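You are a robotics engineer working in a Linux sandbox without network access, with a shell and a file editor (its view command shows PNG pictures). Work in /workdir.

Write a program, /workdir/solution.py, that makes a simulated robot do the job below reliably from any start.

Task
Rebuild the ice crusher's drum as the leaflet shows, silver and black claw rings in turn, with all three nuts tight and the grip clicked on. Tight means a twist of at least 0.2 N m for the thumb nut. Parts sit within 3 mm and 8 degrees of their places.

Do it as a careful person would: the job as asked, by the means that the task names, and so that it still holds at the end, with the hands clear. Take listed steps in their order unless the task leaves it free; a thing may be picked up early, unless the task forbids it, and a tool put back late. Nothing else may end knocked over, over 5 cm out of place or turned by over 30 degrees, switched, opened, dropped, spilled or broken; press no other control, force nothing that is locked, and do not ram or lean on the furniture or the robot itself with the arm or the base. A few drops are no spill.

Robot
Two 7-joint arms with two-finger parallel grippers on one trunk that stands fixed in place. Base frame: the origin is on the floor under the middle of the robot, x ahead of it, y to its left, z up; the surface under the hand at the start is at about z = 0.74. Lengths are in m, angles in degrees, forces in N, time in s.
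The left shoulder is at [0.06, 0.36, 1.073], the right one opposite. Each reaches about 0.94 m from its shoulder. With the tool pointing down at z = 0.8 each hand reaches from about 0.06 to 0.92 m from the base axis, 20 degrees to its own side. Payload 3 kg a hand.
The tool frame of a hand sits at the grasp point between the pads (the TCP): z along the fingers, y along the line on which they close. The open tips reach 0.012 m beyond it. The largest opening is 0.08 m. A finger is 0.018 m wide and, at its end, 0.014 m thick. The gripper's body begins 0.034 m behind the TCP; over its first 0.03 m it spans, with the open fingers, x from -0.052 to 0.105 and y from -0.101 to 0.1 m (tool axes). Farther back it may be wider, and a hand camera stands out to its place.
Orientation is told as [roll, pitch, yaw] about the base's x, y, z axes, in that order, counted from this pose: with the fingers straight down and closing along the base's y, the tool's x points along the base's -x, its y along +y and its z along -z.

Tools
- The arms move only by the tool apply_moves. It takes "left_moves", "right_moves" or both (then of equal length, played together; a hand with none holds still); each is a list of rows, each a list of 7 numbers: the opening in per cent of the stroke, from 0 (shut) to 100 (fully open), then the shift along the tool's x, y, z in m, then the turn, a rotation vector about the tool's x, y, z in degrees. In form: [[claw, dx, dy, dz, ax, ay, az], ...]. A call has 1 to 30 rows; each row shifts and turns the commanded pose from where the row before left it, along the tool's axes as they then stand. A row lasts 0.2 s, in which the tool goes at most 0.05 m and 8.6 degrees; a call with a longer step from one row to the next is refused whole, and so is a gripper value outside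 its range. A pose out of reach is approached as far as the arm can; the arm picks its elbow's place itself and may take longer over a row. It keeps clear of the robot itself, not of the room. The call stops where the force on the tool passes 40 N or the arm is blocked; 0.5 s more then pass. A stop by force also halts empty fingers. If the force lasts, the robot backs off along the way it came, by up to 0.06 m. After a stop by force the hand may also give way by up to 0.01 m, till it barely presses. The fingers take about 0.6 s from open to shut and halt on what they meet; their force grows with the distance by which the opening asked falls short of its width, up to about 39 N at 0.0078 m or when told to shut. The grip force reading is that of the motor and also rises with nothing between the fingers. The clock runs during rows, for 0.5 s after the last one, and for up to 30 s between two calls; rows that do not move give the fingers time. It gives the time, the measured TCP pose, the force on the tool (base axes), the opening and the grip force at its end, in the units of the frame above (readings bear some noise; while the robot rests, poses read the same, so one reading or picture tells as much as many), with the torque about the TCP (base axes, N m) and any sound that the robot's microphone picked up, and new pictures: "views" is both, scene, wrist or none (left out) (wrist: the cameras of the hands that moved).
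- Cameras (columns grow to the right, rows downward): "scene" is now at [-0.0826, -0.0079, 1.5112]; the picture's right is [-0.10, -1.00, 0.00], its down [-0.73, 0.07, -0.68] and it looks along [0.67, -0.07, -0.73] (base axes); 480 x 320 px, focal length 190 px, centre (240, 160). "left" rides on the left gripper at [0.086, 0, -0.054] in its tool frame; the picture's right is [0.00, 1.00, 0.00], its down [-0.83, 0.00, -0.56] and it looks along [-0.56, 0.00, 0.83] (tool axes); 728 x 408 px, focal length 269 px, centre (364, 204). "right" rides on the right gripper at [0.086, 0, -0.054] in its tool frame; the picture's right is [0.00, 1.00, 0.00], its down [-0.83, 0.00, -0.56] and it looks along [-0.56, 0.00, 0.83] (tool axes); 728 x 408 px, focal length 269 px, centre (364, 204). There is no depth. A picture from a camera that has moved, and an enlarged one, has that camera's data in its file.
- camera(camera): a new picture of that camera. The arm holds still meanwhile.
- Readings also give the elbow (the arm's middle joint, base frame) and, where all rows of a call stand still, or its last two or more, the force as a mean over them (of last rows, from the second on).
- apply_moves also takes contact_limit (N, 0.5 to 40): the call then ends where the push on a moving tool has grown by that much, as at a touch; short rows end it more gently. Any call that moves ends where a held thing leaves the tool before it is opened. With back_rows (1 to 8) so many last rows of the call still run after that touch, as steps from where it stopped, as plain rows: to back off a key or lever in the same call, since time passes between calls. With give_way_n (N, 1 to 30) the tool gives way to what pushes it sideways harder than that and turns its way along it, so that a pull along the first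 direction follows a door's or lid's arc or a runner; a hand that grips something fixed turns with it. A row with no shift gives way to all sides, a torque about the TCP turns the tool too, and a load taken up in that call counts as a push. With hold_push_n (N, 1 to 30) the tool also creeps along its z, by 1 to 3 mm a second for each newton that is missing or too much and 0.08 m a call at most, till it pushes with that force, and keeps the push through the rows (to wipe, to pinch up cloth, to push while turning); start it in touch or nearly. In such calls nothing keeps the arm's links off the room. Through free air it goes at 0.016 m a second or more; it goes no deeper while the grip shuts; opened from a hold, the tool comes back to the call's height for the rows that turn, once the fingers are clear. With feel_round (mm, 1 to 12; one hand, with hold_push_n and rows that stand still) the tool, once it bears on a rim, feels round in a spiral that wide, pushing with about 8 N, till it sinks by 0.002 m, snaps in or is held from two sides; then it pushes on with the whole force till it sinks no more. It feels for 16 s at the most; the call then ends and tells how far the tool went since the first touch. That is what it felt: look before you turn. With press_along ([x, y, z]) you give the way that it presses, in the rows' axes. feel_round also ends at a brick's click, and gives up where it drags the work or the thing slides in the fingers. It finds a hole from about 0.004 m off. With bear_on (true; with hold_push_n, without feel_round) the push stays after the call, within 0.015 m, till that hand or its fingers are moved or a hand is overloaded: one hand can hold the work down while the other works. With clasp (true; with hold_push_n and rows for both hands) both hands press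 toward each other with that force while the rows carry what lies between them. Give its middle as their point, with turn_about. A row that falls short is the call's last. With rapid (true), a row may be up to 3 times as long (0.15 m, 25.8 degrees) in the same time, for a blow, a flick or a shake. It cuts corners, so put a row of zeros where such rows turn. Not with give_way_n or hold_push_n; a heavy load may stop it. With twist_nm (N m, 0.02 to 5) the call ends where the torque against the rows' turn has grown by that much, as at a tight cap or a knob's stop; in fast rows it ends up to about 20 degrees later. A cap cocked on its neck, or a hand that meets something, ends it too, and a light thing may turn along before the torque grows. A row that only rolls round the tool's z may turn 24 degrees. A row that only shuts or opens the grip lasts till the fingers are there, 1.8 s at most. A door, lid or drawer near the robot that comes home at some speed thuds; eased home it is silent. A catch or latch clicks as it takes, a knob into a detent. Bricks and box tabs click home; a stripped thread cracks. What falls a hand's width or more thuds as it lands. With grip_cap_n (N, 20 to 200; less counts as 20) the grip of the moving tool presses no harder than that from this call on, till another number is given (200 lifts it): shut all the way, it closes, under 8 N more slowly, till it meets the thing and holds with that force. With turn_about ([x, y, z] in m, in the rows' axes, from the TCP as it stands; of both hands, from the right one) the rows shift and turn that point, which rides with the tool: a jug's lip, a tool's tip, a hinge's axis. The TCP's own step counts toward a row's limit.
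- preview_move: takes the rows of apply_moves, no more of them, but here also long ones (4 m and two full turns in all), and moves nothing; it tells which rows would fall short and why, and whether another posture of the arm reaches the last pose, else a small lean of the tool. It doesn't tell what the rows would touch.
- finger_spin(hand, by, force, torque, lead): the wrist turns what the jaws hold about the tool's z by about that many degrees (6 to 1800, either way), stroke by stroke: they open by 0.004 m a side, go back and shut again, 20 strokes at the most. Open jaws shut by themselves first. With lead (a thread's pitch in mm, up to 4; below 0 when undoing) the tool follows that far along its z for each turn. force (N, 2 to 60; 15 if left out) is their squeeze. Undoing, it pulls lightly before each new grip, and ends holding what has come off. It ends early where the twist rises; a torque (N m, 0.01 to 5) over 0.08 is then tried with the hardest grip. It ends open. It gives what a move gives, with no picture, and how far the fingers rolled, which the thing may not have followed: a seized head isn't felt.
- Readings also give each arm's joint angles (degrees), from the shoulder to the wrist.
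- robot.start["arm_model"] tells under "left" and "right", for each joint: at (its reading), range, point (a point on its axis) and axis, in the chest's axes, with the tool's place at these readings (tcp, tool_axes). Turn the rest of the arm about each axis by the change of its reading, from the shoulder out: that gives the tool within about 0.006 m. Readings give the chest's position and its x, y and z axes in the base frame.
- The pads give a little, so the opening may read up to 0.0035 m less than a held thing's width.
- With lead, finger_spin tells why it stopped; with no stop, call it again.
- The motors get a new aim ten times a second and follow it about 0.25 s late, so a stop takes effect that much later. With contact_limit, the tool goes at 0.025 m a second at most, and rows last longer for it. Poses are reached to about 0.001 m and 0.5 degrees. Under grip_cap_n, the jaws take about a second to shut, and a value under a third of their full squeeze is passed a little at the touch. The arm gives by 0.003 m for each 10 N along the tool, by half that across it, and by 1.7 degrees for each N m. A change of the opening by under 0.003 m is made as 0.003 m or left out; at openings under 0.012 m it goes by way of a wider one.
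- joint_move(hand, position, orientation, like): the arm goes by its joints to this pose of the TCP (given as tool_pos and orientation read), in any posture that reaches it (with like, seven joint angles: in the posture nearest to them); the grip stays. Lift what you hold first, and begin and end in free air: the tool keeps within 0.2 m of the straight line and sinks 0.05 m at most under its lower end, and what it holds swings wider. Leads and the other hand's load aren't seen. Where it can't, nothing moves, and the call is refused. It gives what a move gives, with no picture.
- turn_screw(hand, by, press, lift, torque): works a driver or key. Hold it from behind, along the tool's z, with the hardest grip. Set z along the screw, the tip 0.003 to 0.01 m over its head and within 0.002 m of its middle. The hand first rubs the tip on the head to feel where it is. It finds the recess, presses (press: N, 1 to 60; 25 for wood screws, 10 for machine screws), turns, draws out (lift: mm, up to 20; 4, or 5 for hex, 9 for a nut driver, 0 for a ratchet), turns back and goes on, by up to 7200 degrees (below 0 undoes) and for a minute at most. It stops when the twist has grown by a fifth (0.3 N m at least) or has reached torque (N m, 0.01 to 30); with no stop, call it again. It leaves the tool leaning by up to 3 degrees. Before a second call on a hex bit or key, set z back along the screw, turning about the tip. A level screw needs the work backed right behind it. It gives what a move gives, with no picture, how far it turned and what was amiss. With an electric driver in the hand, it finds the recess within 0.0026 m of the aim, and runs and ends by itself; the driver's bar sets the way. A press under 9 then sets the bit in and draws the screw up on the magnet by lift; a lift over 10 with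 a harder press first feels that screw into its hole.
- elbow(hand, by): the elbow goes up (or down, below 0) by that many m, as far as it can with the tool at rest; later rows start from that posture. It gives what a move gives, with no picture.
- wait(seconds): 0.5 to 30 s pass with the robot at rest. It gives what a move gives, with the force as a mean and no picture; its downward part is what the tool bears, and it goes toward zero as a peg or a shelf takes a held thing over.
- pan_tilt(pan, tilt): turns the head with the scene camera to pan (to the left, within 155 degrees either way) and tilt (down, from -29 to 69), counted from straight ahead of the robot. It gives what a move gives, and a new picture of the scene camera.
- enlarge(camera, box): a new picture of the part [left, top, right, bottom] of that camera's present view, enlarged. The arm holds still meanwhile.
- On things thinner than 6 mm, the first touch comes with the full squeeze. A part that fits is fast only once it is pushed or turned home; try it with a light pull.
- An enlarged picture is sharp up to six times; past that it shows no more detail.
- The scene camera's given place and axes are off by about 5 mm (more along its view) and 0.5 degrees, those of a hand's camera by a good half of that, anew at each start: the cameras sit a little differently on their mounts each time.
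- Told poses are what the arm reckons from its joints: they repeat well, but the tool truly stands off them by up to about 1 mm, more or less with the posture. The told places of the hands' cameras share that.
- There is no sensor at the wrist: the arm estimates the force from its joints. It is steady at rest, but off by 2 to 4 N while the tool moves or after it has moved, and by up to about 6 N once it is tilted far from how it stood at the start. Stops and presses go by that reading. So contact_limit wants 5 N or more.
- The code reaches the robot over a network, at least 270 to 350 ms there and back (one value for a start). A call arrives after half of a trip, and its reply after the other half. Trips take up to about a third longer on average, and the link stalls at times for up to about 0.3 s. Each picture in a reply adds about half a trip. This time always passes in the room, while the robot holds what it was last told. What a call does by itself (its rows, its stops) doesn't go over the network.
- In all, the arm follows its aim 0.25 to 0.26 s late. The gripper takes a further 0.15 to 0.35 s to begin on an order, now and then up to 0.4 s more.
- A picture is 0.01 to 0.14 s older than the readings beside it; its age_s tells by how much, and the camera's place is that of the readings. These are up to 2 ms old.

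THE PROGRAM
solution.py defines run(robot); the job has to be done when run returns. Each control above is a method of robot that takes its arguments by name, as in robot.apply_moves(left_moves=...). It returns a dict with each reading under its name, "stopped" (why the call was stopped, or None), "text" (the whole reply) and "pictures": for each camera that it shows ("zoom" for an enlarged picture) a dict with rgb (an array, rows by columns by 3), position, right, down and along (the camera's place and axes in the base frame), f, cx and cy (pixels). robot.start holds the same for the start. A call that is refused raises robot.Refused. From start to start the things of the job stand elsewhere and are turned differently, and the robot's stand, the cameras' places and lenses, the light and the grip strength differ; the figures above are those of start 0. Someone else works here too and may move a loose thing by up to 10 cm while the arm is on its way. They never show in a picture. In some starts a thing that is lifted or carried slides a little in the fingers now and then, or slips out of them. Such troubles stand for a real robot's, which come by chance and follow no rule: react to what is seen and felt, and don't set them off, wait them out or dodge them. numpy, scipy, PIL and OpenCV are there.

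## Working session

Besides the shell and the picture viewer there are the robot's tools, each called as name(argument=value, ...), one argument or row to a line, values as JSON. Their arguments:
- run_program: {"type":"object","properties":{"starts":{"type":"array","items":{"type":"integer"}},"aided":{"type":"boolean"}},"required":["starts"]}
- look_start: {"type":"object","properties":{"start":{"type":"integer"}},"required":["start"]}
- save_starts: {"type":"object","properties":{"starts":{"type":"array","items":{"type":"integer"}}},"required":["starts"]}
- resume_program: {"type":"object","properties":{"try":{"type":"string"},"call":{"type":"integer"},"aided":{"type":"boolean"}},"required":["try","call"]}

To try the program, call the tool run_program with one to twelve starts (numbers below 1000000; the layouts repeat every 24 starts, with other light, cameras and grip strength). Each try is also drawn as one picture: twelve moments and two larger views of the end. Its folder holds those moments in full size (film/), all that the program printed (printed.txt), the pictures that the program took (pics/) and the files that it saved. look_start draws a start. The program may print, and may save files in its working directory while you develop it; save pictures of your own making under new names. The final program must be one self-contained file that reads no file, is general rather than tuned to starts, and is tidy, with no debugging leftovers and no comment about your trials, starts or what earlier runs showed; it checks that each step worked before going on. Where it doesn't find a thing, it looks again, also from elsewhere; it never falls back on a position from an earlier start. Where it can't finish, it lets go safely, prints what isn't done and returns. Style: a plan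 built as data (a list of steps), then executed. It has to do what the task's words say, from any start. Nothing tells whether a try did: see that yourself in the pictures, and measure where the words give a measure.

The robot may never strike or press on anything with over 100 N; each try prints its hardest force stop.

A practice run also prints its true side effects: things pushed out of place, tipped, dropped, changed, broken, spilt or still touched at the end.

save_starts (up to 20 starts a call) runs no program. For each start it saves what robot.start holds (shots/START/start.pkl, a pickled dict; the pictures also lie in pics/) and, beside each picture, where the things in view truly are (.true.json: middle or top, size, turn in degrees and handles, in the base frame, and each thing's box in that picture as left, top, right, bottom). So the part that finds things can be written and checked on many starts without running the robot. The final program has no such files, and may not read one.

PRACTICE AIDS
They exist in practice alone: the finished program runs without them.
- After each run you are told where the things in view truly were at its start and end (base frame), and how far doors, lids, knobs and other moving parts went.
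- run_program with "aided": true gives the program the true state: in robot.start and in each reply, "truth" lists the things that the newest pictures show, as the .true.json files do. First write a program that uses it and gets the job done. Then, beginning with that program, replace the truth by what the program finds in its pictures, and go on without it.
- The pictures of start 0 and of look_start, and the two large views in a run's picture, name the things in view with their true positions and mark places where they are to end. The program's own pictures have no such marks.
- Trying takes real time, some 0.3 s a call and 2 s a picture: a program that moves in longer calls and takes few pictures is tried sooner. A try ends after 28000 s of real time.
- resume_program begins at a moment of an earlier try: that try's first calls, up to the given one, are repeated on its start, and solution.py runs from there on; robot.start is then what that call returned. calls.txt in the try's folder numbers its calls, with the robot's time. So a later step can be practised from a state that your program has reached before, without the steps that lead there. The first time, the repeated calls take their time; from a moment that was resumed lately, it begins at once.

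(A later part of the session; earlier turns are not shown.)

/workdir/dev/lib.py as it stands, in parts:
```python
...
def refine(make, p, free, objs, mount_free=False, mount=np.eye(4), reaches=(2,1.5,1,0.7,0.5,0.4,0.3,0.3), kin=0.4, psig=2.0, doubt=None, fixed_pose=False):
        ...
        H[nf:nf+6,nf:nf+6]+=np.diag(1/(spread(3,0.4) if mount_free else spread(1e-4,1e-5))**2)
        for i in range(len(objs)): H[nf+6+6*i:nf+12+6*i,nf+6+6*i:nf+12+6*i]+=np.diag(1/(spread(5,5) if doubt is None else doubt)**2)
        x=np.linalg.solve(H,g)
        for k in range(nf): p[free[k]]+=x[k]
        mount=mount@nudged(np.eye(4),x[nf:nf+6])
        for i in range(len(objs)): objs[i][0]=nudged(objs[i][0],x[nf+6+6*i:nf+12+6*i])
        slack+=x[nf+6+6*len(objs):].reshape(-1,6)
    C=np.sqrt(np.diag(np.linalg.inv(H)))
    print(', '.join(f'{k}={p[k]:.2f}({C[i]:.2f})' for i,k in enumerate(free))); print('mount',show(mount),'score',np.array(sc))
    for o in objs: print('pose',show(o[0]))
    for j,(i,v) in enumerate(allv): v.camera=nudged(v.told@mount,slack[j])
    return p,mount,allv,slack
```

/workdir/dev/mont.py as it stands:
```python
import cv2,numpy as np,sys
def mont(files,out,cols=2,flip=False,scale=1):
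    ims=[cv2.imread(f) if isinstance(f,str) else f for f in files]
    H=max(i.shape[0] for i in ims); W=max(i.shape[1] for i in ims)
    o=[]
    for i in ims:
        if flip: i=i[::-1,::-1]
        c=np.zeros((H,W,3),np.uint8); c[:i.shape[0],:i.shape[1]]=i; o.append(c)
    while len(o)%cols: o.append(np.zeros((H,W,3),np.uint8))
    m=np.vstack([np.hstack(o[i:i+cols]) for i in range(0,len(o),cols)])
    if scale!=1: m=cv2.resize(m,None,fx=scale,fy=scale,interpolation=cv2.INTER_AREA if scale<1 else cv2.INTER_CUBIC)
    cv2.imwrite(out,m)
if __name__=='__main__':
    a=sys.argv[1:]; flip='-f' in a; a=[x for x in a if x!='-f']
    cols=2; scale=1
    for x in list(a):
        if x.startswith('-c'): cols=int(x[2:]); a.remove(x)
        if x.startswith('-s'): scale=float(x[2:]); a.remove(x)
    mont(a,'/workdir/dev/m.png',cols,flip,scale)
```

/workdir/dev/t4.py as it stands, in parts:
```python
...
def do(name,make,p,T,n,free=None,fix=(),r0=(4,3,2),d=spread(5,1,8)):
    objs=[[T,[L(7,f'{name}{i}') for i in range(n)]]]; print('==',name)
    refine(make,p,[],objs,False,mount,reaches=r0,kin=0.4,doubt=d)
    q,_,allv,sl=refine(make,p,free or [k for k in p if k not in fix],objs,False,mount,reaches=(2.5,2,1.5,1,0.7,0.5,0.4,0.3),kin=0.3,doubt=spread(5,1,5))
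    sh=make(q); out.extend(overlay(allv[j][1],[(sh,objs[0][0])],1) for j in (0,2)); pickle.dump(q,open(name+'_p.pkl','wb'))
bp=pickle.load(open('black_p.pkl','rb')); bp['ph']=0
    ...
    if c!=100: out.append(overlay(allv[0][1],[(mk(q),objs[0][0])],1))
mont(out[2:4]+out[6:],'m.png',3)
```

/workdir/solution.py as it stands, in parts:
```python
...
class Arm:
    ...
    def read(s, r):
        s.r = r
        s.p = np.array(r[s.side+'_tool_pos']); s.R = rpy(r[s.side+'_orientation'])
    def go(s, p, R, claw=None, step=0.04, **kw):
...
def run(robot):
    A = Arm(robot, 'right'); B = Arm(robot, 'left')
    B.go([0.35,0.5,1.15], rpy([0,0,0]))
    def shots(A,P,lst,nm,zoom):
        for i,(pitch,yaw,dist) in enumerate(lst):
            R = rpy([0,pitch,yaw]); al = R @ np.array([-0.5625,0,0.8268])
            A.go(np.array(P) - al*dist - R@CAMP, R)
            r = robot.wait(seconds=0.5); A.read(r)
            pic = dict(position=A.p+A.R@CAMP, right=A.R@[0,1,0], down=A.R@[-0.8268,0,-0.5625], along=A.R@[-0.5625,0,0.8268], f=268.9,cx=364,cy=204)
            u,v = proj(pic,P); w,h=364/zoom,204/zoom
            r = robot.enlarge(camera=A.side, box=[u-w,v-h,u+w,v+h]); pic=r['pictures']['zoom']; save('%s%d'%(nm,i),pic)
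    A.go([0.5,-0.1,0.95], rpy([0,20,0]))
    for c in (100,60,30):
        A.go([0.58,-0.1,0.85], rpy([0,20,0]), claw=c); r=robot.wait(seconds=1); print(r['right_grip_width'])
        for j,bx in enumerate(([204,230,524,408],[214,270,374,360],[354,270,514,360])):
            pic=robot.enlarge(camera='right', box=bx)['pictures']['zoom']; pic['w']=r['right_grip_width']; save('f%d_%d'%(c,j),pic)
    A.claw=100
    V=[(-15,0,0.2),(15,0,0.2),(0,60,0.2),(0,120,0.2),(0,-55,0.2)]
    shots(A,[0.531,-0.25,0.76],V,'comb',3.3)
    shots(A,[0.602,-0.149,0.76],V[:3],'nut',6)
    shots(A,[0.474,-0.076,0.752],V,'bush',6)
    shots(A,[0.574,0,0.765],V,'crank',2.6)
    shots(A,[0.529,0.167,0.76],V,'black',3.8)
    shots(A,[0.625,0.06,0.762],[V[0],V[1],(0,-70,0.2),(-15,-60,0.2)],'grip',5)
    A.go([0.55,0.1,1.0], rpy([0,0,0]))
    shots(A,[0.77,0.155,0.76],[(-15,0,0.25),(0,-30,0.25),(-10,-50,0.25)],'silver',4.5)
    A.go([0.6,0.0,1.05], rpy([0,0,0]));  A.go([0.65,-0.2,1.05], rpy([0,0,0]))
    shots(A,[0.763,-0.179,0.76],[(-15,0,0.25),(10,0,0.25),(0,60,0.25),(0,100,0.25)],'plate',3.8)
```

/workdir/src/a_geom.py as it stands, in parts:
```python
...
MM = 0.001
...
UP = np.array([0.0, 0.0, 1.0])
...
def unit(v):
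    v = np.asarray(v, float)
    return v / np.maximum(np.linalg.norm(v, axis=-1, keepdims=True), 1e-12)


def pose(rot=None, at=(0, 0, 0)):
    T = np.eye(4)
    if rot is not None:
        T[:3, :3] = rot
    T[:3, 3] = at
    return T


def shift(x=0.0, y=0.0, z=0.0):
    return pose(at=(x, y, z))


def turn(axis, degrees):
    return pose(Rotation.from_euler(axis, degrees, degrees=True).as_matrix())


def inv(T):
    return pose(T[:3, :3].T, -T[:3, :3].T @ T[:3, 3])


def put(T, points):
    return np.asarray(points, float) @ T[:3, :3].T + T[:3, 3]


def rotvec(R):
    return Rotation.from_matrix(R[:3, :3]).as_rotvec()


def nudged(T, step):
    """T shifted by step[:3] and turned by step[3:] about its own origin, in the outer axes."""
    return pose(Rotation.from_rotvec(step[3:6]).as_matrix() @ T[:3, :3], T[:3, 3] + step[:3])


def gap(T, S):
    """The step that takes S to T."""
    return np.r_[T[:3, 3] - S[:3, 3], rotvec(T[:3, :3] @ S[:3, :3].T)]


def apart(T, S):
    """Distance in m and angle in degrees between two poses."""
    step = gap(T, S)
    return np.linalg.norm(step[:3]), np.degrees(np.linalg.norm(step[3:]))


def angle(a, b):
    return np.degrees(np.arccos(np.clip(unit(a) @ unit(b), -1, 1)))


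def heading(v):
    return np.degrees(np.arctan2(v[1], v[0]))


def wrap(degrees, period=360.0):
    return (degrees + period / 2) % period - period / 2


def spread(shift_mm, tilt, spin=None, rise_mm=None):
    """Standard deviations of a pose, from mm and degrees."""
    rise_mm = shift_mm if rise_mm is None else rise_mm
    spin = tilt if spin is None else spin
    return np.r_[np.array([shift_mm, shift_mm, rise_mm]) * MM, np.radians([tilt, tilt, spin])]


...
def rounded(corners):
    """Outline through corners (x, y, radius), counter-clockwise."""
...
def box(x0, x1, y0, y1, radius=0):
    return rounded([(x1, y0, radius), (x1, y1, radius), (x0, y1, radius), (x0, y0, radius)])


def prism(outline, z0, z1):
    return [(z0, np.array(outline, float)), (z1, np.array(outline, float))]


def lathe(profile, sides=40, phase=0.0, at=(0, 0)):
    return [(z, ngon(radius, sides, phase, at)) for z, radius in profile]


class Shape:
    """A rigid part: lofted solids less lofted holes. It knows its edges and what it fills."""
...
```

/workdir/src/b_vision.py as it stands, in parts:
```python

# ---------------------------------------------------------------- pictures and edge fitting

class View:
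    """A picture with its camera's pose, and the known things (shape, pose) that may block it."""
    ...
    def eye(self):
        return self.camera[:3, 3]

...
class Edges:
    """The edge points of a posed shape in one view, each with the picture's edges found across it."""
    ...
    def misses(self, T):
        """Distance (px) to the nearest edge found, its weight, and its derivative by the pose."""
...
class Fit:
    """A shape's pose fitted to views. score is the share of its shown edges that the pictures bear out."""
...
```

View /workdir/dev/m.png

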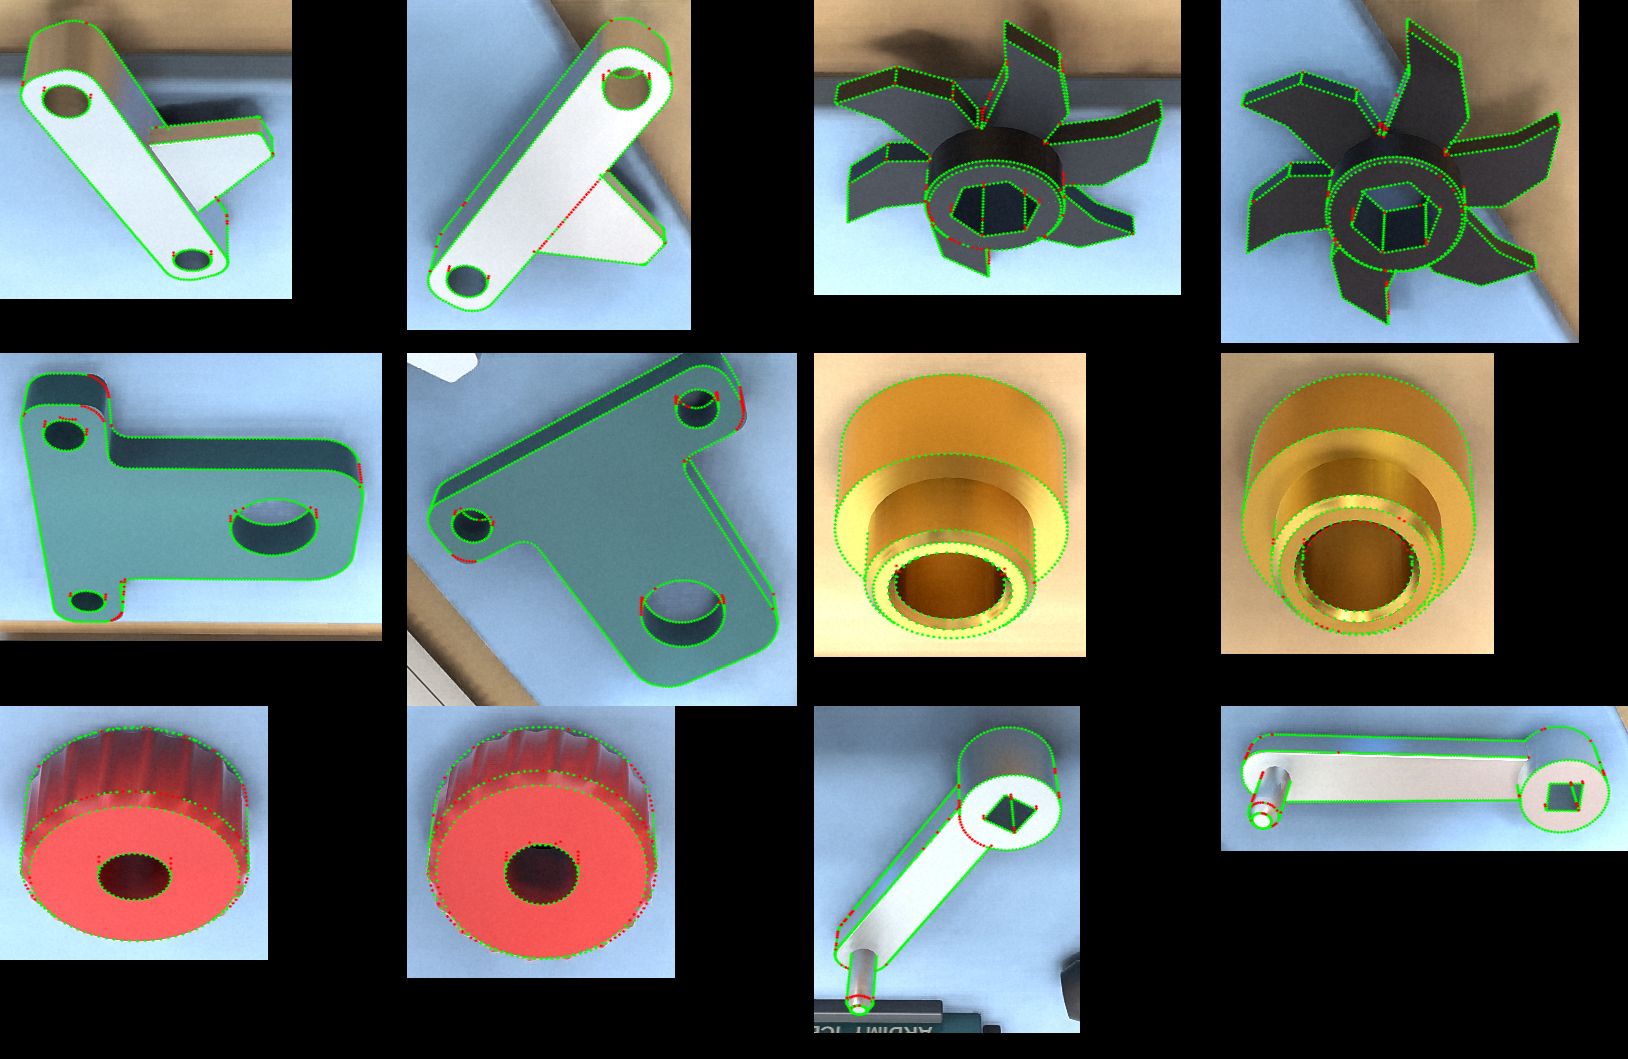

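```bash
cd /workdir/dev; sed -i 's/for j in (0,2))/for j in (0,min(2,n-1)))/; s/mont(out\[2:4\]+out\[6:\]/mont(out[6:]/; s/m.png.,3)/m.png'"'"',2,scale=0.8)/' t4.py; sed -i "s/print('mount',show(mount),'score',np.array(sc))/print('score',np.array(sc), show(mount) if mount_free else '')/" lib.py; python3 t4.py | tail -n +14
```

```text
pose [770.67 153.68 751.46   0.09  -0.11 -22.03]
== plate

score [0.93 0.89 0.94 0.93] 
pose [ 763.14 -161.69  752.27    0.19    0.05  -90.02]
rf=4.17(0.08), x0=-20.03(0.03), x1=56.05(0.03), x2=37.99(0.03), e=39.03(0.02), w=20.03(0.01), re=6.23(0.05), ri=4.18(0.08), rb=10.03(0.06), h=9.95(0.02), hr=4.59(0.01), br=10.33(0.01), x=47.01(0.03)
score [0.95 0.91 0.96 0.95] 
pose [ 763.14 -161.65  752.22    0.13    0.04  -90.  ]
[0.62 0.08 0.76]
[0.62 0.08 0.76]
== grip

score [0.2  0.29 0.24 0.2 ] 
pose [616.85  83.49 764.3   -0.51  87.33 -72.42]
r0=8.98(0.02), c0=3.89(0.04), r=10.92(0.02), h=40.20(0.09), c1=5.84(0.04), r1=7.91(0.04), b=4.44(0.02)
score [0.78 0.79 0.75 0.77] 
pose [ 617.65   83.38  762.41  -97.35   89.02 -168.77]

score [0.17] 
pose [ 581.07 -101.39  848.43   89.73  -19.63 -179.85]
x=8.81(0.03), z0=5.28(0.13), r=4.67(0.26), t=9.43(0.03), u=14.32(0.04), bx=8.83(0.07), bz=12.38(0.08)
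score [0.62] 
pose [ 580.31 -101.36  850.13   89.74  -19.63 -179.85]
jaws in tool [ 0.08 -0.18 -0.38  0.   -0.    0.  ]

score [0.14] 
pose [ 579.98 -101.91  848.7    90.07  -20.14 -179.96]
x=8.80(0.03), z0=5.43(0.08), r=4.70(0.16), t=9.49(0.03), u=14.40(0.04), bx=8.78(0.06), bz=12.27(0.07)
score [0.59] 
pose [ 579.45 -101.93  849.77   90.07  -20.14 -179.97]
jaws in tool [-0.2  -0.2  -0.06 -0.01 -0.    0.01]

score [0.18] 
pose [ 579.72 -102.14  848.15   90.08  -20.13 -179.98]
x=8.76(0.03), z0=5.45(0.05), r=4.61(0.12), t=9.55(0.03), u=14.30(0.06), bx=8.75(0.06), bz=12.18(0.07)
score [0.68] 
pose [ 579.51 -102.06  848.8    90.09  -20.12 -179.97]
jaws in tool [-0.14 -0.21 -0.04  0.01 -0.01 -0.  ]
```

View /workdir/dev/m.png

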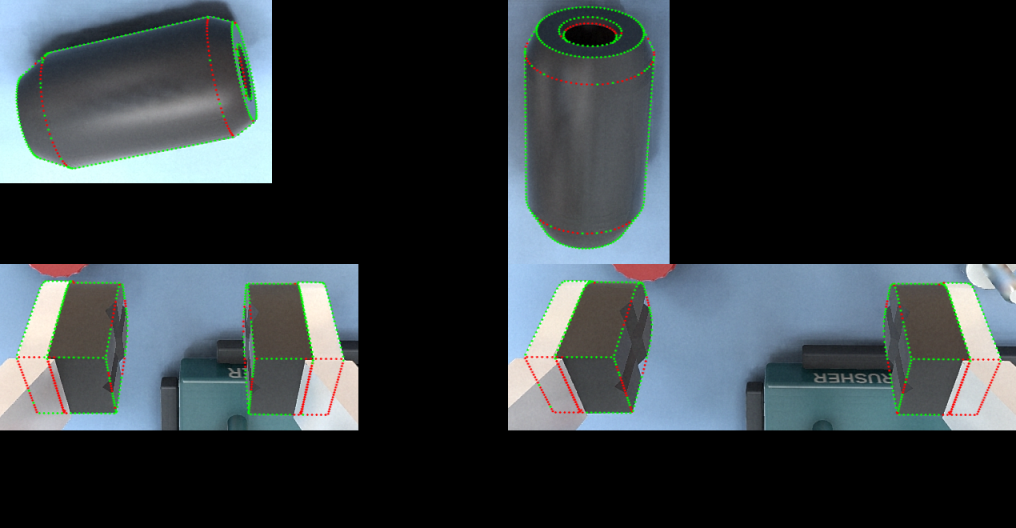

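```bash
cd /workdir
cat > src/c_parts.py <<'EOF'


# ---------------------------------------------------------------- the parts

def ring_shape(phase):
    claw = np.array([(6.25, 11.45), (7.95, 19.6), (3.1, 29.0), (-8.25, 33.2), (-5.2, 24.6), (-5.85, 10.8)])
    star = np.vstack([claw @ turn("z", phase + a)[:2, :2].T for a in range(0, 360, 60)])
    return Shape([prism(star, 0, 5), lathe([(5, 13.05), (13.4, 13.05), (14, 12.45)])],
                 [lathe([(0, 9.4), (0.8, 8.5), (14, 8.5)], 6, 30)])


def rod_holes(x, top):
    return [lathe([(0, 5.4), (0.8, 4.6), (top, 4.6)], at=(x, y)) for y in (-30, 30)]


def comb_shape():
    tooth = rounded([(-8, 15.8, 0), (-30.7, 4, 1), (-30.7, -3.9, 1), (-8, -9.7, 0)])
    return Shape([prism(box(-8, 8, -38, 38, 6.1), 0, 14), prism(tooth, 6.9, 11.6)], rod_holes(0, 14))


def plate_shape():
    half = [(56, 39, 6.2), (38, 39, 4.2), (38, 20, 4.2), (-20, 20, 10)]
    outline = rounded(half + [(x, -y, r) for x, y, r in half[::-1]])
    return Shape([prism(outline, 0, 10)], rod_holes(47, 10) + [lathe([(0, 10.3), (10, 10.3)])])


def bush_shape():
    return Shape([lathe([(-9, 9), (-8, 10), (0, 10)]), lathe([(0, 14), (13, 14)])],
                 [lathe([(-9, 7.3), (-8.1, 6.4), (13, 6.4)])])


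def nut_shape():
    return Shape([lathe([(0, 12.5), (0.9, 13.35), (11.1, 13.35), (12, 12.5)])], [lathe([(0, 4.3), (12, 4.3)])])


def crank_shape():
    arm = rounded([(-9, 7.2, 0), (-89.6, 8.9, 8.1), (-89.6, -8.9, 8.1), (-9, -7.2, 0)])
    return Shape([prism(arm, 0, 9), lathe([(0, 12), (18, 12)]), lathe([(9, 4), (27.3, 4), (29.7, 2.5)], at=(-80, 0))],
                 [lathe([(0, 6.37), (18, 6.37)], 4, 45)])


def grip_shape():
    return Shape([lathe([(0, 9), (4, 11), (34, 11), (40, 8)])], [lathe([(0, 5.3), (1, 4.3), (22, 4.3)])])


def base_shape():
    rods = [lathe([(0, 4), (103.8, 4), (105.5, 3)], at=(47, y)) for y in (-30, 30)]
    shaft = [lathe([(0, 8.1), (82, 8.1), (84, 6.65)], 6, 30), lathe([(84, 6), (106.8, 6), (107.8, 5)]),
             lathe([(107.8, 5.87), (125.4, 5.87)], 4, 45), lathe([(125.4, 4), (135.8, 4), (137.5, 3)])]
    return Shape([prism(box(-54.8, 69.7, -49.6, 49.6, 1.5), -14, 0), *rods, *shaft], cell=0.6)


def pads_shape(opening):
    """Both finger ends, drawn with z along the closing line."""
    side = rounded([(8.8, -12, 4.6), (8.8, 5.45, 0), (-8.8, 5.45, 0), (-8.8, -12, 4.6)])
    levels = opening / MM / 2 + np.array([0, 9.5, 14.3])
    return Shape([prism(side, *np.sort(sign * levels[k:k + 2])) for sign in (1, -1) for k in (0, 1)])


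def finger_shape(pad):
    """The finger on the tool's +y side, from its pad's face; with pad False, only what lies behind the pad."""
    stem = [(-36, box(-11, 11, 14, 26.5)), (-21, box(-11, 11, 14, 26.5)), (-5, box(-9.5, 9.5, 7.5, 15))]
    end = [(-6, box(-9.4, 9.4, -0.5, 15)), (9, box(-9.4, 9.4, -0.5, 15)), (12.6, box(-7, 7, -0.5, 15))]
    return Shape([stem, end] if pad else [stem], cell=0.5, spacing=50)


FINGER, FINGER_STEM = finger_shape(True), finger_shape(False)
PADS_IN_TOOL = pose([[1, 0, 0], [0, 0, 1], [0, -1, 0]])
BASE = base_shape()
EOF
cat > src/d_hand.py <<'EOF'


# ---------------------------------------------------------------- a hand

DOWN = pose(np.diag([-1.0, 1.0, -1.0]))
CAMERA_IN_TOOL = pose(Rotation.from_matrix([[0, -0.8268, -0.5625], [1, 0, 0], [0, -0.5625, 0.8268]]).as_matrix(),
                      (0.086, 0, -0.054))
STROKE = 0.08


class Trouble(Exception):
    """A step did not go as it should."""


def upright(at, spin=0.0, lean=(0, 0, 0)):
    """A tool pose: pointing down, spun about the vertical, then leaned by a rotation vector (degrees)."""
    return pose(Rotation.from_rotvec(lean, degrees=True).as_matrix(), at) @ turn("z", spin) @ DOWN


def spin_and_lean(T):
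    axis = np.cross(-UP, T[:3, 2])
    lean = unit(axis) * angle(-UP, T[:3, 2])
    level = Rotation.from_rotvec(-lean, degrees=True).as_matrix() @ T[:3, :3]
    return heading(-level[:, 0]), lean


class Hand:
    """One arm with its gripper and camera."""

    def __init__(self, robot, side):
        self.robot, self.side = robot, side
        self.sign = 1 if side == "left" else -1
        self.shoulder = np.array(robot.start["chest position"]) + robot.start["arm_model"][side]["point"][0]
        self.mount = np.eye(4)
        self.read(robot.start)
        self.aim, self.opening = self.pose.copy(), STROKE
        picture = robot.start["pictures"][side]
        self.lens = {name: picture[name] for name in ("f", "cx", "cy")}
        self.frame = np.array(picture["rgb"].shape[1::-1])

    def read(self, reply):
        value = lambda name: reply[f"{self.side}_{name}"]
        self.reply = reply
        self.pose = pose(Rotation.from_euler("xyz", value("orientation"), degrees=True).as_matrix(),
                         value("tool_pos")) @ DOWN
        self.width, self.force = value("grip_width"), np.array(value("ft_force"))
        self.joints = np.array(value("joint angles"))
        return reply

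    def unwound(self, T):
        """T's spin, counted so that the wrist reaches it without passing its stop."""
        middle = heading(T[:3, 3] - self.shoulder) - 45 * self.sign
        return middle + wrap(spin_and_lean(T)[0] - middle)

    def rows(self, goals, step, turn_step, start=None):
        """Rows through the goals, with lean and spin changing evenly."""
        rows, last = [], self.aim if start is None else start
        for goal in goals:
            first = last
            spins, leans = (self.unwound(first), self.unwound(goal)), (spin_and_lean(first)[1], spin_and_lean(goal)[1])
            if apart(first, goal)[1] < 30:
                spins = spins[0], spins[0] + wrap(spins[1] - spins[0])
            swing = np.hypot(spins[1] - spins[0], np.linalg.norm(leans[1] - leans[0]))
            count = int(np.ceil(max(apart(first, goal)[0] / step, swing / turn_step, 1e-6)))
            for t in np.arange(1, count + 1) / count:
                mix = lambda a, b: (1 - t) * a + t * b
                here = upright(mix(first[:3, 3], goal[:3, 3]), mix(*spins), mix(*leans))
                change = inv(last) @ here
                rows.append([100 * self.opening / STROKE, *change[:3, 3], *np.degrees(rotvec(change))])
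                last = here
        return np.array(rows).tolist()

    def reaches(self, *goals, start=None):
        """Whether the arm can follow this path from where it stands."""
        rows = self.rows(goals, 0.25, 40)
        return "every row is in reach" in self.robot.preview_move(**{self.side + "_moves": rows[:30]})["text"]

    def send(self, rows, **options):
        for first in range(0, len(rows), 30):
            reply = self.read(self.robot.apply_moves(**{self.side + "_moves": rows[first:first + 30]}, **options))
            if reply["stopped"]:
                break
        return reply["stopped"]

    def move(self, *goals, opening=None, step=0.04, settle=0, **options):
        """Go through the goals; returns why the move was stopped, or None."""
        if opening is not None:
            self.opening = float(np.clip(opening, 0, STROKE))
        rows = self.rows(goals, step, 8.0)
        stopped = self.send(rows + [rows[-1][:1] + [0.0] * 6] * settle, **options)
        distance, degrees = apart(self.pose, goals[-1])
        if stopped or distance > 3 * MM or degrees > 2:
            self.aim = self.pose.copy()
            return stopped or "fell short"
        self.aim = nudged(goals[-1], 0.25 * gap(self.pose, goals[-1]))
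        return None

    def jaws(self, opening, **options):
        self.opening = float(np.clip(opening, 0, STROKE))
        self.send([[100 * self.opening / STROKE] + [0.0] * 6], **options)
        return self.width

    def fingers(self, finger=FINGER, tool=None):
        tool = self.pose if tool is None else tool
        return [(finger, tool @ turn("z", a) @ shift(y=self.width / 2)) for a in (0, 180)]

    def look(self, points=None, blocks=(), zoom=6.0):
        """A picture from the hand's camera, enlarged as far as it still holds the points."""
        if points is None:
            picture = self.robot.camera(camera=self.side)["pictures"][self.side]
        else:
            local = put(inv(self.pose @ CAMERA_IN_TOOL @ self.mount), points)
            pixels = local[:, :2] / np.maximum(local[:, 2:], 0.02) * self.lens["f"] + (self.lens["cx"], self.lens["cy"])
            low, high = np.clip(pixels.min(0), 0, self.frame), np.clip(pixels.max(0), 0, self.frame)
            half = self.frame / 2 * np.clip(((high - low) / self.frame).max(), 1 / zoom, 1)
            centre = np.clip((low + high) / 2, half, self.frame - half)
            corners = [int(round(v)) for v in (*(centre - half), *(centre + half))]
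            picture = self.robot.enlarge(camera=self.side, box=corners)["pictures"]["zoom"]
        view = View(picture, self.mount)
        view.tool = view.told @ inv(CAMERA_IN_TOOL)
        view.blocks = [*blocks, *self.fingers(tool=view.tool)]
        return view
EOF
cat > dev/dbg.py <<'EOF'

import pickle, time
np.set_printoptions(precision=2, suppress=True, linewidth=170)
def show(T): return np.r_[T[:3,3]*1000, Rotation.from_matrix(T[:3,:3]).as_euler('xyz',degrees=True)]
def overlay(view, items, up=1, blocks=()):
    im=cv2.resize(view.rgb[:,:,::-1],None,fx=up,fy=up,interpolation=cv2.INTER_CUBIC)
    for shape,T in items:
        e=Edges(shape,T,view,0.0004,blocks,most=600); m=e.misses(T)[0]
        for p,k in zip(e.pixels,m):
            cv2.circle(im,tuple(np.round(((p+0.5)*up-0.5)*16).astype(int)),12,(0,255,0) if abs(k)<max(1,0.00022*e.scale) else (0,0,255),-1,cv2.LINE_AA,4)
    return im
_n=[0]
def snap(name, view, items=(), blocks=()):
    _n[0]+=1; cv2.imwrite('d%03d_%s.jpg'%(_n[0],name), overlay(view, items, 1, blocks))
def extra(r):
    return [l for l in r['text'].split('\n') if not l.startswith(('left_','right_','chest','head','time_s','left joints','right joints'))]
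def state(h, tag=''):
    print(tag, h.reply['time_s'], show(h.pose@DOWN), 'F', h.force, 'T', h.reply[h.side+'_torque'], 'w %.1f'%(h.width*1000), h.reply[h.side+'_finger_force'], extra(h.reply))
def corners(shape,T,pad=0.004):
    lo,hi=shape.low-pad,shape.high+pad
    return put(T,[[x,y,z] for x in (lo[0],hi[0]) for y in (lo[1],hi[1]) for z in (lo[2],hi[2])])
def calib_pads(h):
    h.jaws(0.048); P=pads_shape(h.width); v=h.look(put(h.pose,[[0,-.045,0.02],[0,.045,-0.015]])); v.blocks=h.fingers(FINGER_STEM,v.tool)
    T=v.tool@PADS_IN_TOOL; best=None
    for d in [(0,0,0)]+[(x,y,z) for x in(-3,3) for y in(-3,3) for z in(-3,3)]:
        f=Fit(P,nudged(T,np.r_[np.array(d)*MM,0,0,0]),[v],spread(4,0.3),prior=T,most=200)
        if best is None or f.score>best.score: best=f
    h.mount=inv(v.told)@T@inv(best.pose)@v.told
    print('mount',h.side,show(h.mount),best.score); snap('pads',v,[(P,best.pose)])
EOF
cat > dev/e1.py <<'EOF'
def run(robot):
    Lh,Rh=Hand(robot,'left'),Hand(robot,'right')
    Rh.move(upright((0.45,-0.35,1.0))); Lh.move(upright((0.55,0.1,1.0)))
    calib_pads(Lh); calib_pads(Rh)
    base=shift(0.7082,-0.0360,0.766)@turn('z',-90); placed=[]
    def measure(h,shape,T,doubt,name,blocks=(),**k):
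        v=h.look(corners(shape,T)); f=Fit(shape,T,[v],doubt,blocks=blocks,**k); print(name,show(f.pose),'%.2f %.2f'%(f.score,f.seen)); snap(name,v,[(shape,f.pose)],blocks); return f.pose,v
    def job(h,shape,T,grasp,width,goal,stopz,name):
        nonlocal base
        G=T@grasp
        h.move(shift(z=0.95-h.pose[2,3])@h.aim, shift(z=0.95-G[2,3])@G, shift(z=0.06)@G, opening=0.06, settle=2)
        T,_=measure(h,shape,T,spread(3,2,5),name); G=T@grasp
        h.move(shift(z=0.03)@G,opening=width+0.014); print(h.move(G,contact_limit=8,settle=1)); state(h,'down')
        h.jaws(0); state(h,'shut'); held=inv(h.pose)@T
        h.move(shift(z=0.05)@G,settle=2); P,v=measure(h,shape,h.pose@held,spread(2,2),'held'); print('slip',show(inv(v.tool@held)@P)); held=inv(v.tool)@P
        tool=lambda z: base@shift(z=z)@goal@inv(held)
        h.move(shift(z=0.96-h.pose[2,3])@h.aim, tool(0.175), tool(0.150),settle=2)
        P,v=measure(h,shape,h.pose@held,spread(1,1),'held2'); print('slip',show(inv(v.tool@held)@P)); held=inv(v.tool)@P
        base,v=measure(h,BASE,base,spread(2,0.1,0.5),'base',blocks=placed+[(shape,P)])
        print(h.move(tool(0.142),tool(stopz),contact_limit=8,step=0.005)); state(h,'in'); print('part in base',show(inv(base)@h.pose@held))
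        h.jaws(width+0.008); state(h,'open')
        h.move(shift(z=0.97-h.pose[2,3])@h.aim,settle=2); state(h,'up')
    S,B,C=ring_shape(30),ring_shape(0),comb_shape()
    job(Lh,S,shift(0.77,0.155,0.752)@turn('z',-22),upright((0,0,0.019),0),0.026,turn('z',60),0.086,'ring')
    placed.append((S,base.copy())); P,v=measure(Lh,S,base@turn('z',60),spread(2,2,5),'placed',blocks=[(BASE,base)]); print(show(inv(base)@P))
    Lh.move(upright((0.5,0.3,1.0)))
    job(Rh,C,shift(0.5361,-0.2612,0.752)@turn('z',-66),upright((0,-0.021,0.017),90),0.016,shift(0.047),0.055,'comb')
    placed.append((C,base@shift(0.047))); P,v=measure(Rh,C,base@shift(0.047),spread(2,2,5),'placed',blocks=[(BASE,base)]); print(show(inv(base)@P))
    Rh.move(upright((0.5,-0.3,1.0)))
    job(Lh,B,shift(0.668,0.155,0.752)@turn('z',-73),upright((0,0,0.019),60),0.026,turn('z',0),0.078,'ring')
    P,v=measure(Lh,B,base@shift(z=0.014),spread(2,2,5),'placed',blocks=[(BASE,base)]); print(show(inv(base)@P))
EOF
cat > dev/mk.sh <<'EOF'
#!/bin/bash
cd /workdir; cat src/a_geom.py src/b_vision.py src/c_parts.py src/d_hand.py dev/dbg.py dev/$1 > solution.py; python3 -c "import solution"
EOF
chmod +x dev/mk.sh; dev/mk.sh e1.py
```

```text
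(no output)
```

run_program(
  starts=[0],
  aided=true,
)

```text
start 0: the program ran to its end; ended at 86 s after 50 calls; force stops 0; side effects: none; picture: runs/008_start0/film.png
truly, at the start (base frame, m): silver claw ring middle [0.562, 0.31, 0.757], turned 13.0 degrees; comb piece middle [0.531, -0.25, 0.759], turned -66.0 degrees; black claw ring middle [0.668, 0.155, 0.759], turned -73.0 degrees; comb piece middle [0.54, -0.383, 0.759], turned 97.0 degrees; silver claw ring middle [0.815, 0.288, 0.759], turned -88.0 degrees; comb piece middle [0.668, -0.259, 0.759], turned -92.0 degrees; black claw ring middle [0.529, 0.167, 0.759], turned 13.0 degrees; comb piece middle [0.672, -0.332, 0.759], turned 99.0 degrees; silver claw ring middle [0.77, 0.155, 0.759], turned -22.0 degrees; comb piece middle [0.772, -0.259, 0.759], turned -86.0 degrees; black claw ring middle [0.693, 0.297, 0.759], turned 17.0 degrees; comb piece middle [0.77, -0.358, 0.759], turned -120.0 degrees; top plate middle [0.763, -0.179, 0.757], turned -90.0 degrees; brass bush middle [0.474, -0.076, 0.751], turned -75.0 degrees; crank arm middle [0.574, 0.0, 0.767], turned 149.0 degrees; thumb nut middle [0.602, -0.149, 0.758], turned 123.0 degrees
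truly, at the end (base frame, m): silver claw ring middle [0.562, 0.31, 0.757], turned 13.0 degrees; comb piece middle [0.708, -0.071, 0.773], turned -90.0 degrees; black claw ring middle [0.708, -0.035, 0.787], turned -90.0 degrees; comb piece middle [0.54, -0.383, 0.759], turned 97.0 degrees; silver claw ring middle [0.815, 0.288, 0.759], turned -88.0 degrees; comb piece middle [0.668, -0.259, 0.759], turned -92.0 degrees; black claw ring middle [0.529, 0.167, 0.759], turned 13.0 degrees; comb piece middle [0.672, -0.332, 0.759], turned 99.0 degrees; silver claw ring middle [0.708, -0.035, 0.773], turned -30.0 degrees; comb piece middle [0.772, -0.259, 0.759], turned -86.0 degrees; black claw ring middle [0.693, 0.297, 0.759], turned 17.0 degrees; comb piece middle [0.77, -0.358, 0.759], turned -120.0 degrees; top plate middle [0.763, -0.179, 0.757], turned -90.0 degrees; brass bush middle [0.474, -0.076, 0.751], turned -75.0 degrees; crank arm middle [0.574, 0.0, 0.767], turned 149.0 degrees; thumb nut middle [0.602, -0.149, 0.758], turned 123.0 degrees
0.07] w 30.1 0.1 []
shut 44.7 [ 516.5 -270.9  769.6    0.1    0.    24.1] F [1.4 0.7 0.8] T [-0.03, -0.07, 0.07] w 16.4 39.3 []
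held [ 535.64 -262.1   801.67   -0.41    0.02  -64.  ] 0.99 0.71
slip [-0.4   1.39  0.43 -0.33 -0.13  1.85]
held2 [707.97 -83.79 914.77  -0.18   0.14 -89.83] 0.94 0.71
slip [ 0.02 -0.02  0.01 -0.03  0.01 -0.03]
base [707.93 -36.11 765.58   0.09  -0.01 -90.06] 0.78 0.91
stopped in row 17 (right hand): the force on the tool changed by as much as was asked; the commanded pose now lies on the row's line, as far along as the tool got
in 56.1 [685.7 -82.6 859.    0.1  -0.7  -1.6] F [ 2.   1.3 -0.5] T [-0.1, 0.09, -0.17] w 16.4 38.7 ["stopped in row 17 (right hand): the force on the tool changed by as much as was asked; the commanded pose now lies on the row's line, as far along as the tool got"]
part in base [46.24  0.62 76.78  0.18  0.04  0.2 ]
open 57.9 [685.6 -83.5 859.1   0.1  -0.8  -2. ] F [ 0.9  0.7 -0.3] T [0.05, 0.02, -0.02] w 24.2 0.1 []
up 59.7 [686.1 -83.2 969.9  -0.   -0.6  -2. ] F [ 1.7  2.3 -0.6] T [-0.32, 0.15, -0.23] w 24.2 0.1 []
placed [707.58 -83.89 766.7   -0.13   0.22 -90.35] 0.90 0.88
[47.78 -0.31  1.11 -0.22  0.23 -0.3 ]
ring [668.65 153.82 750.75   0.2   -0.01 -72.62] 0.80 1.00
None
down 70.5 [668.5 153.6 769.5   0.   -0.1 -12.6] F [-2.4 -0.7  0.8] T [-0.05, 0.08, 0.02] w 40.0 0.0 []
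shut 71.7 [668.4 153.3 770.3   0.1  -0.2 -12.6] F [-2.  -0.9  0.9] T [0.05, -0.03, -0.04] w 27.0 38.9 []
held [668.74 152.43 800.6   -0.26  -0.52 -72.77] 0.82 0.79
slip [ 0.63 -0.19  1.23 -0.36 -0.44 -0.28]
held2 [707.71 -36.95 914.82   0.12  -0.05 -89.96] 0.80 0.79
slip [ 0.06 -0.   -0.05 -0.05 -0.07 -0.08]
base [708.27 -36.13 765.77   0.17   0.01 -89.87] 0.77 0.85
stopped in row 15 (left hand): the force on the tool changed by as much as was asked; the commanded pose now lies on the row's line, as far along as the tool got
in 82.4 [707.9 -36.8 869.4   0.7  -0.6 -29.7] F [-1.5 -1.6  0.5] T [0.06, -0.02, -0.05] w 27.0 38.9 ["stopped in row 15 (left hand): the force on the tool changed by as much as was asked; the commanded pose now lies on the row's line, as far along as the tool got"]
part in base [ 0.82  0.28 85.26  0.27 -0.2  -0.21]
open 83.8 [708.  -36.9 869.5   0.5  -0.1 -29.7] F [-1.1 -1.2 -0.3] T [0.07, 0.0, -0.06] w 33.8 0.1 []
up 85.6 [708.2 -37.  969.8   0.4  -0.1 -29.7] F [-1.  -0.4 -1.5] T [-0.02, 0.05, -0.09] w 33.8 0.0 []
placed [708.16 -36.32 778.45   0.28  -0.01 -89.54] 0.73 0.83
[ 0.19 -0.07 12.69  0.11 -0.02  0.33]
```

```bash
cd /workdir/runs/008_start0; head -20 printed.txt | cut -c1-260; python3 ../../dev/mont.py -c3 -s0.75 d001* d003* d004* d006* d007* d009* d011* d012* d017*
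```

```text
mount left [ 0.71 -0.23  3.    0.14  0.1  -0.14] 0.6857142857142857
mount right [ 3.91  1.04  4.81 -0.07 -0.2  -0.2 ] 0.6844919786096256
ring [770.26 153.96 751.81   0.12  -0.23 -21.49] 0.82 1.00
None
down 17.0 [770.2 154.  771.1   0.   -0.2 -21.6] F [-1.3 -1.2 -0.8] T [0.1, 0.1, -0.13] w 40.0 0.0 []
shut 18.6 [770.2 154.1 771.3   0.1  -0.2 -21.5] F [-1.2 -0.7 -0.9] T [0.12, 0.05, -0.12] w 27.0 38.7 []
held [770.12 152.7  801.51  -0.25  -0.11 -21.61] 0.85 0.78
slip [-0.03  0.04  0.54 -0.29  0.16 -0.19]
held2 [708.3  -36.22 914.53   0.17  -0.13 -32.12] 0.84 0.79
slip [-0.01  0.07 -0.53  0.28  0.01 -2.41]
base [708.47 -35.96 765.54   0.06   0.02 -90.01] 0.79 0.85
None
in 28.9 [708.9 -35.9 870.9   0.2  -0.3 -27.3] F [-1.3 -0.8 -0.1] T [0.03, -0.01, -0.05] w 27.0 38.8 []
part in base [-0.08  0.63 85.88  0.16 -0.11 60.12]
open 30.6 [708.9 -35.9 870.9   0.2  -0.3 -27.3] F [-1.2 -0.8  0.6] T [0.03, -0.01, -0.05] w 33.8 0.0 []
up 32.4 [708.4 -36.  970.2   0.2  -0.3 -27.4] F [-1.8 -1.  -0.5] T [0.15, -0.14, -0.07] w 33.8 0.0 []
placed [708.12 -35.85 766.3    0.04  -0.34 -29.65] 0.73 0.77
[-0.11 -0.35  0.76 -0.02 -0.29 60.36]
comb [ 535.56 -261.82  752.26   -0.08    0.17  -65.97] 0.95 1.00
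None
```

View /workdir/dev/m.png

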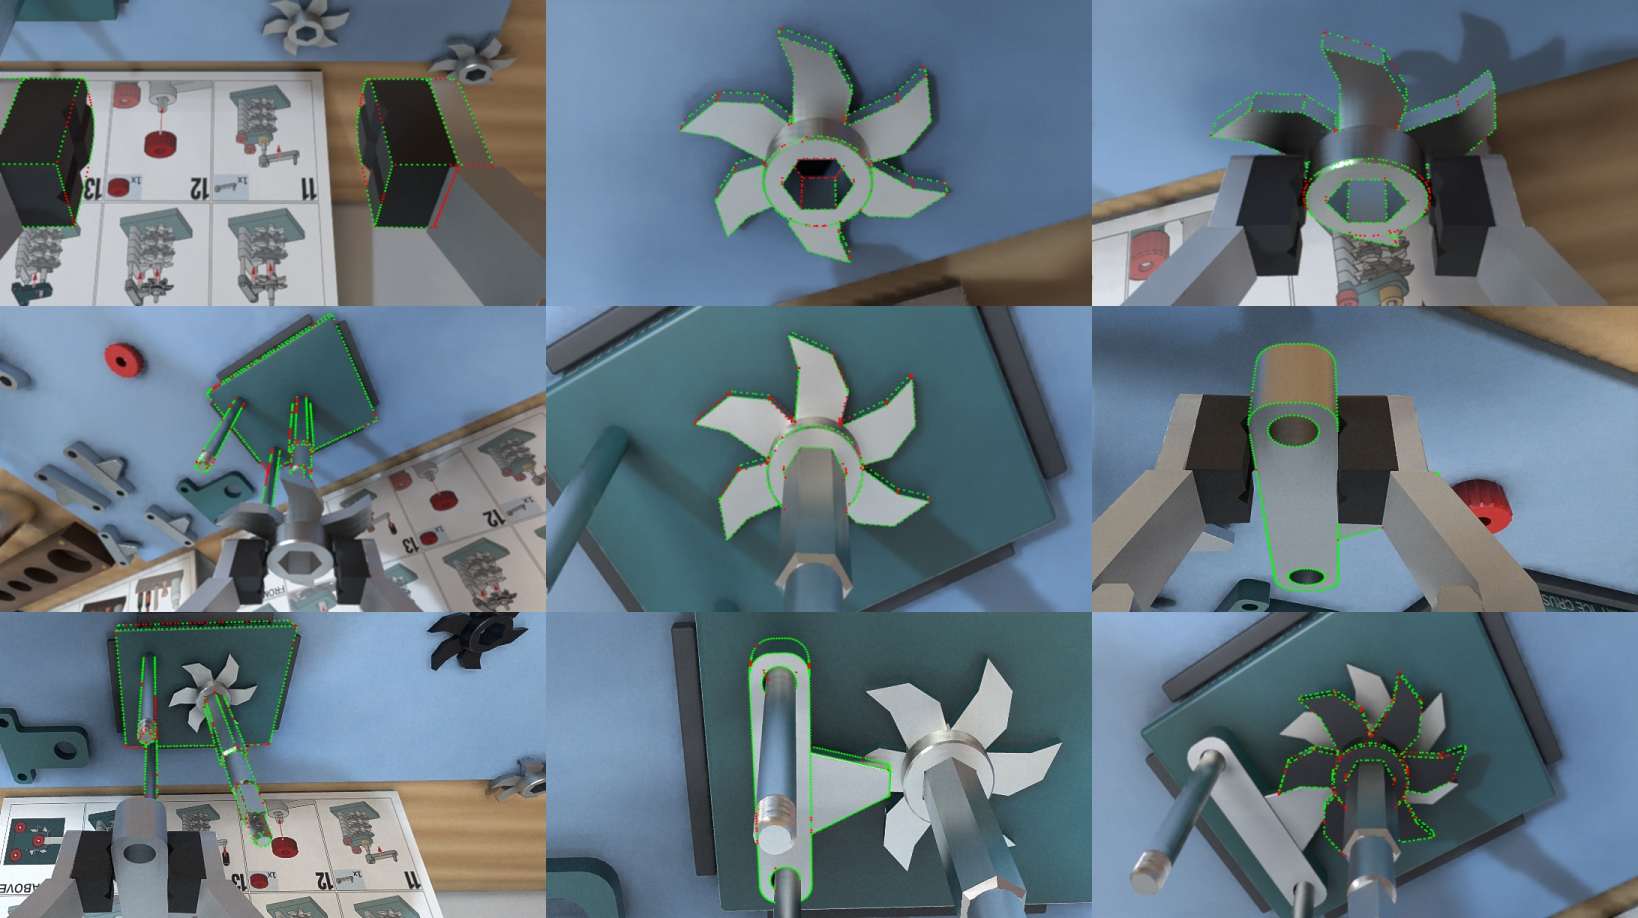

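```bash
cd /workdir
cat > dev/e2.py <<'EOF'
def run(robot):
    Lh,Rh=Hand(robot,'left'),Hand(robot,'right'); out={}
    def keep(n,h,box=None):
        r=robot.camera(camera=h.side) if box is None else robot.enlarge(camera=h.side,box=box)
        p=dict(r['pictures'][h.side if box is None else 'zoom']); p['w']=h.width; out[h.side[0]+n]=p
    def cam(h,x,y,z,pitch):
        T=upright((0,0,0),0,(0,pitch,0)); return shift(*(np.array([x,y,z])-(T@CAMERA_IN_TOOL)[:3,3]))@T
    for h in (Lh,Rh): h.move(upright((0.42,0.40*h.sign,1.03)))
    for h in (Lh,Rh):
        s=h.sign
        print(h.move(cam(h,0.44,0.26*s,1.08,20),opening=0.02,settle=3)); keep('pad0',h,[264,255,464,367])
        h.jaws(0.08); keep('pad1',h,[184,206,544,408]); keep('w0',h)
        print(h.move(cam(h,0.44,0.20*s,1.08,20),settle=2)); keep('w1',h); keep('z0',h,[121,30,607,302])
        print(h.move(cam(h,0.64,0.20*s,1.08,15),settle=2)); keep('w2',h); keep('z1',h,[136,50,592,306])
        print(h.move(cam(h,0.64,0.26*s,1.08,15),settle=2)); keep('w3',h)
        h.move(upright((0.42,0.40*h.sign,1.03)))
    pickle.dump(out,open('survey.pkl','wb'))
EOF
dev/mk.sh e2.py
```

```text
(no output)
```

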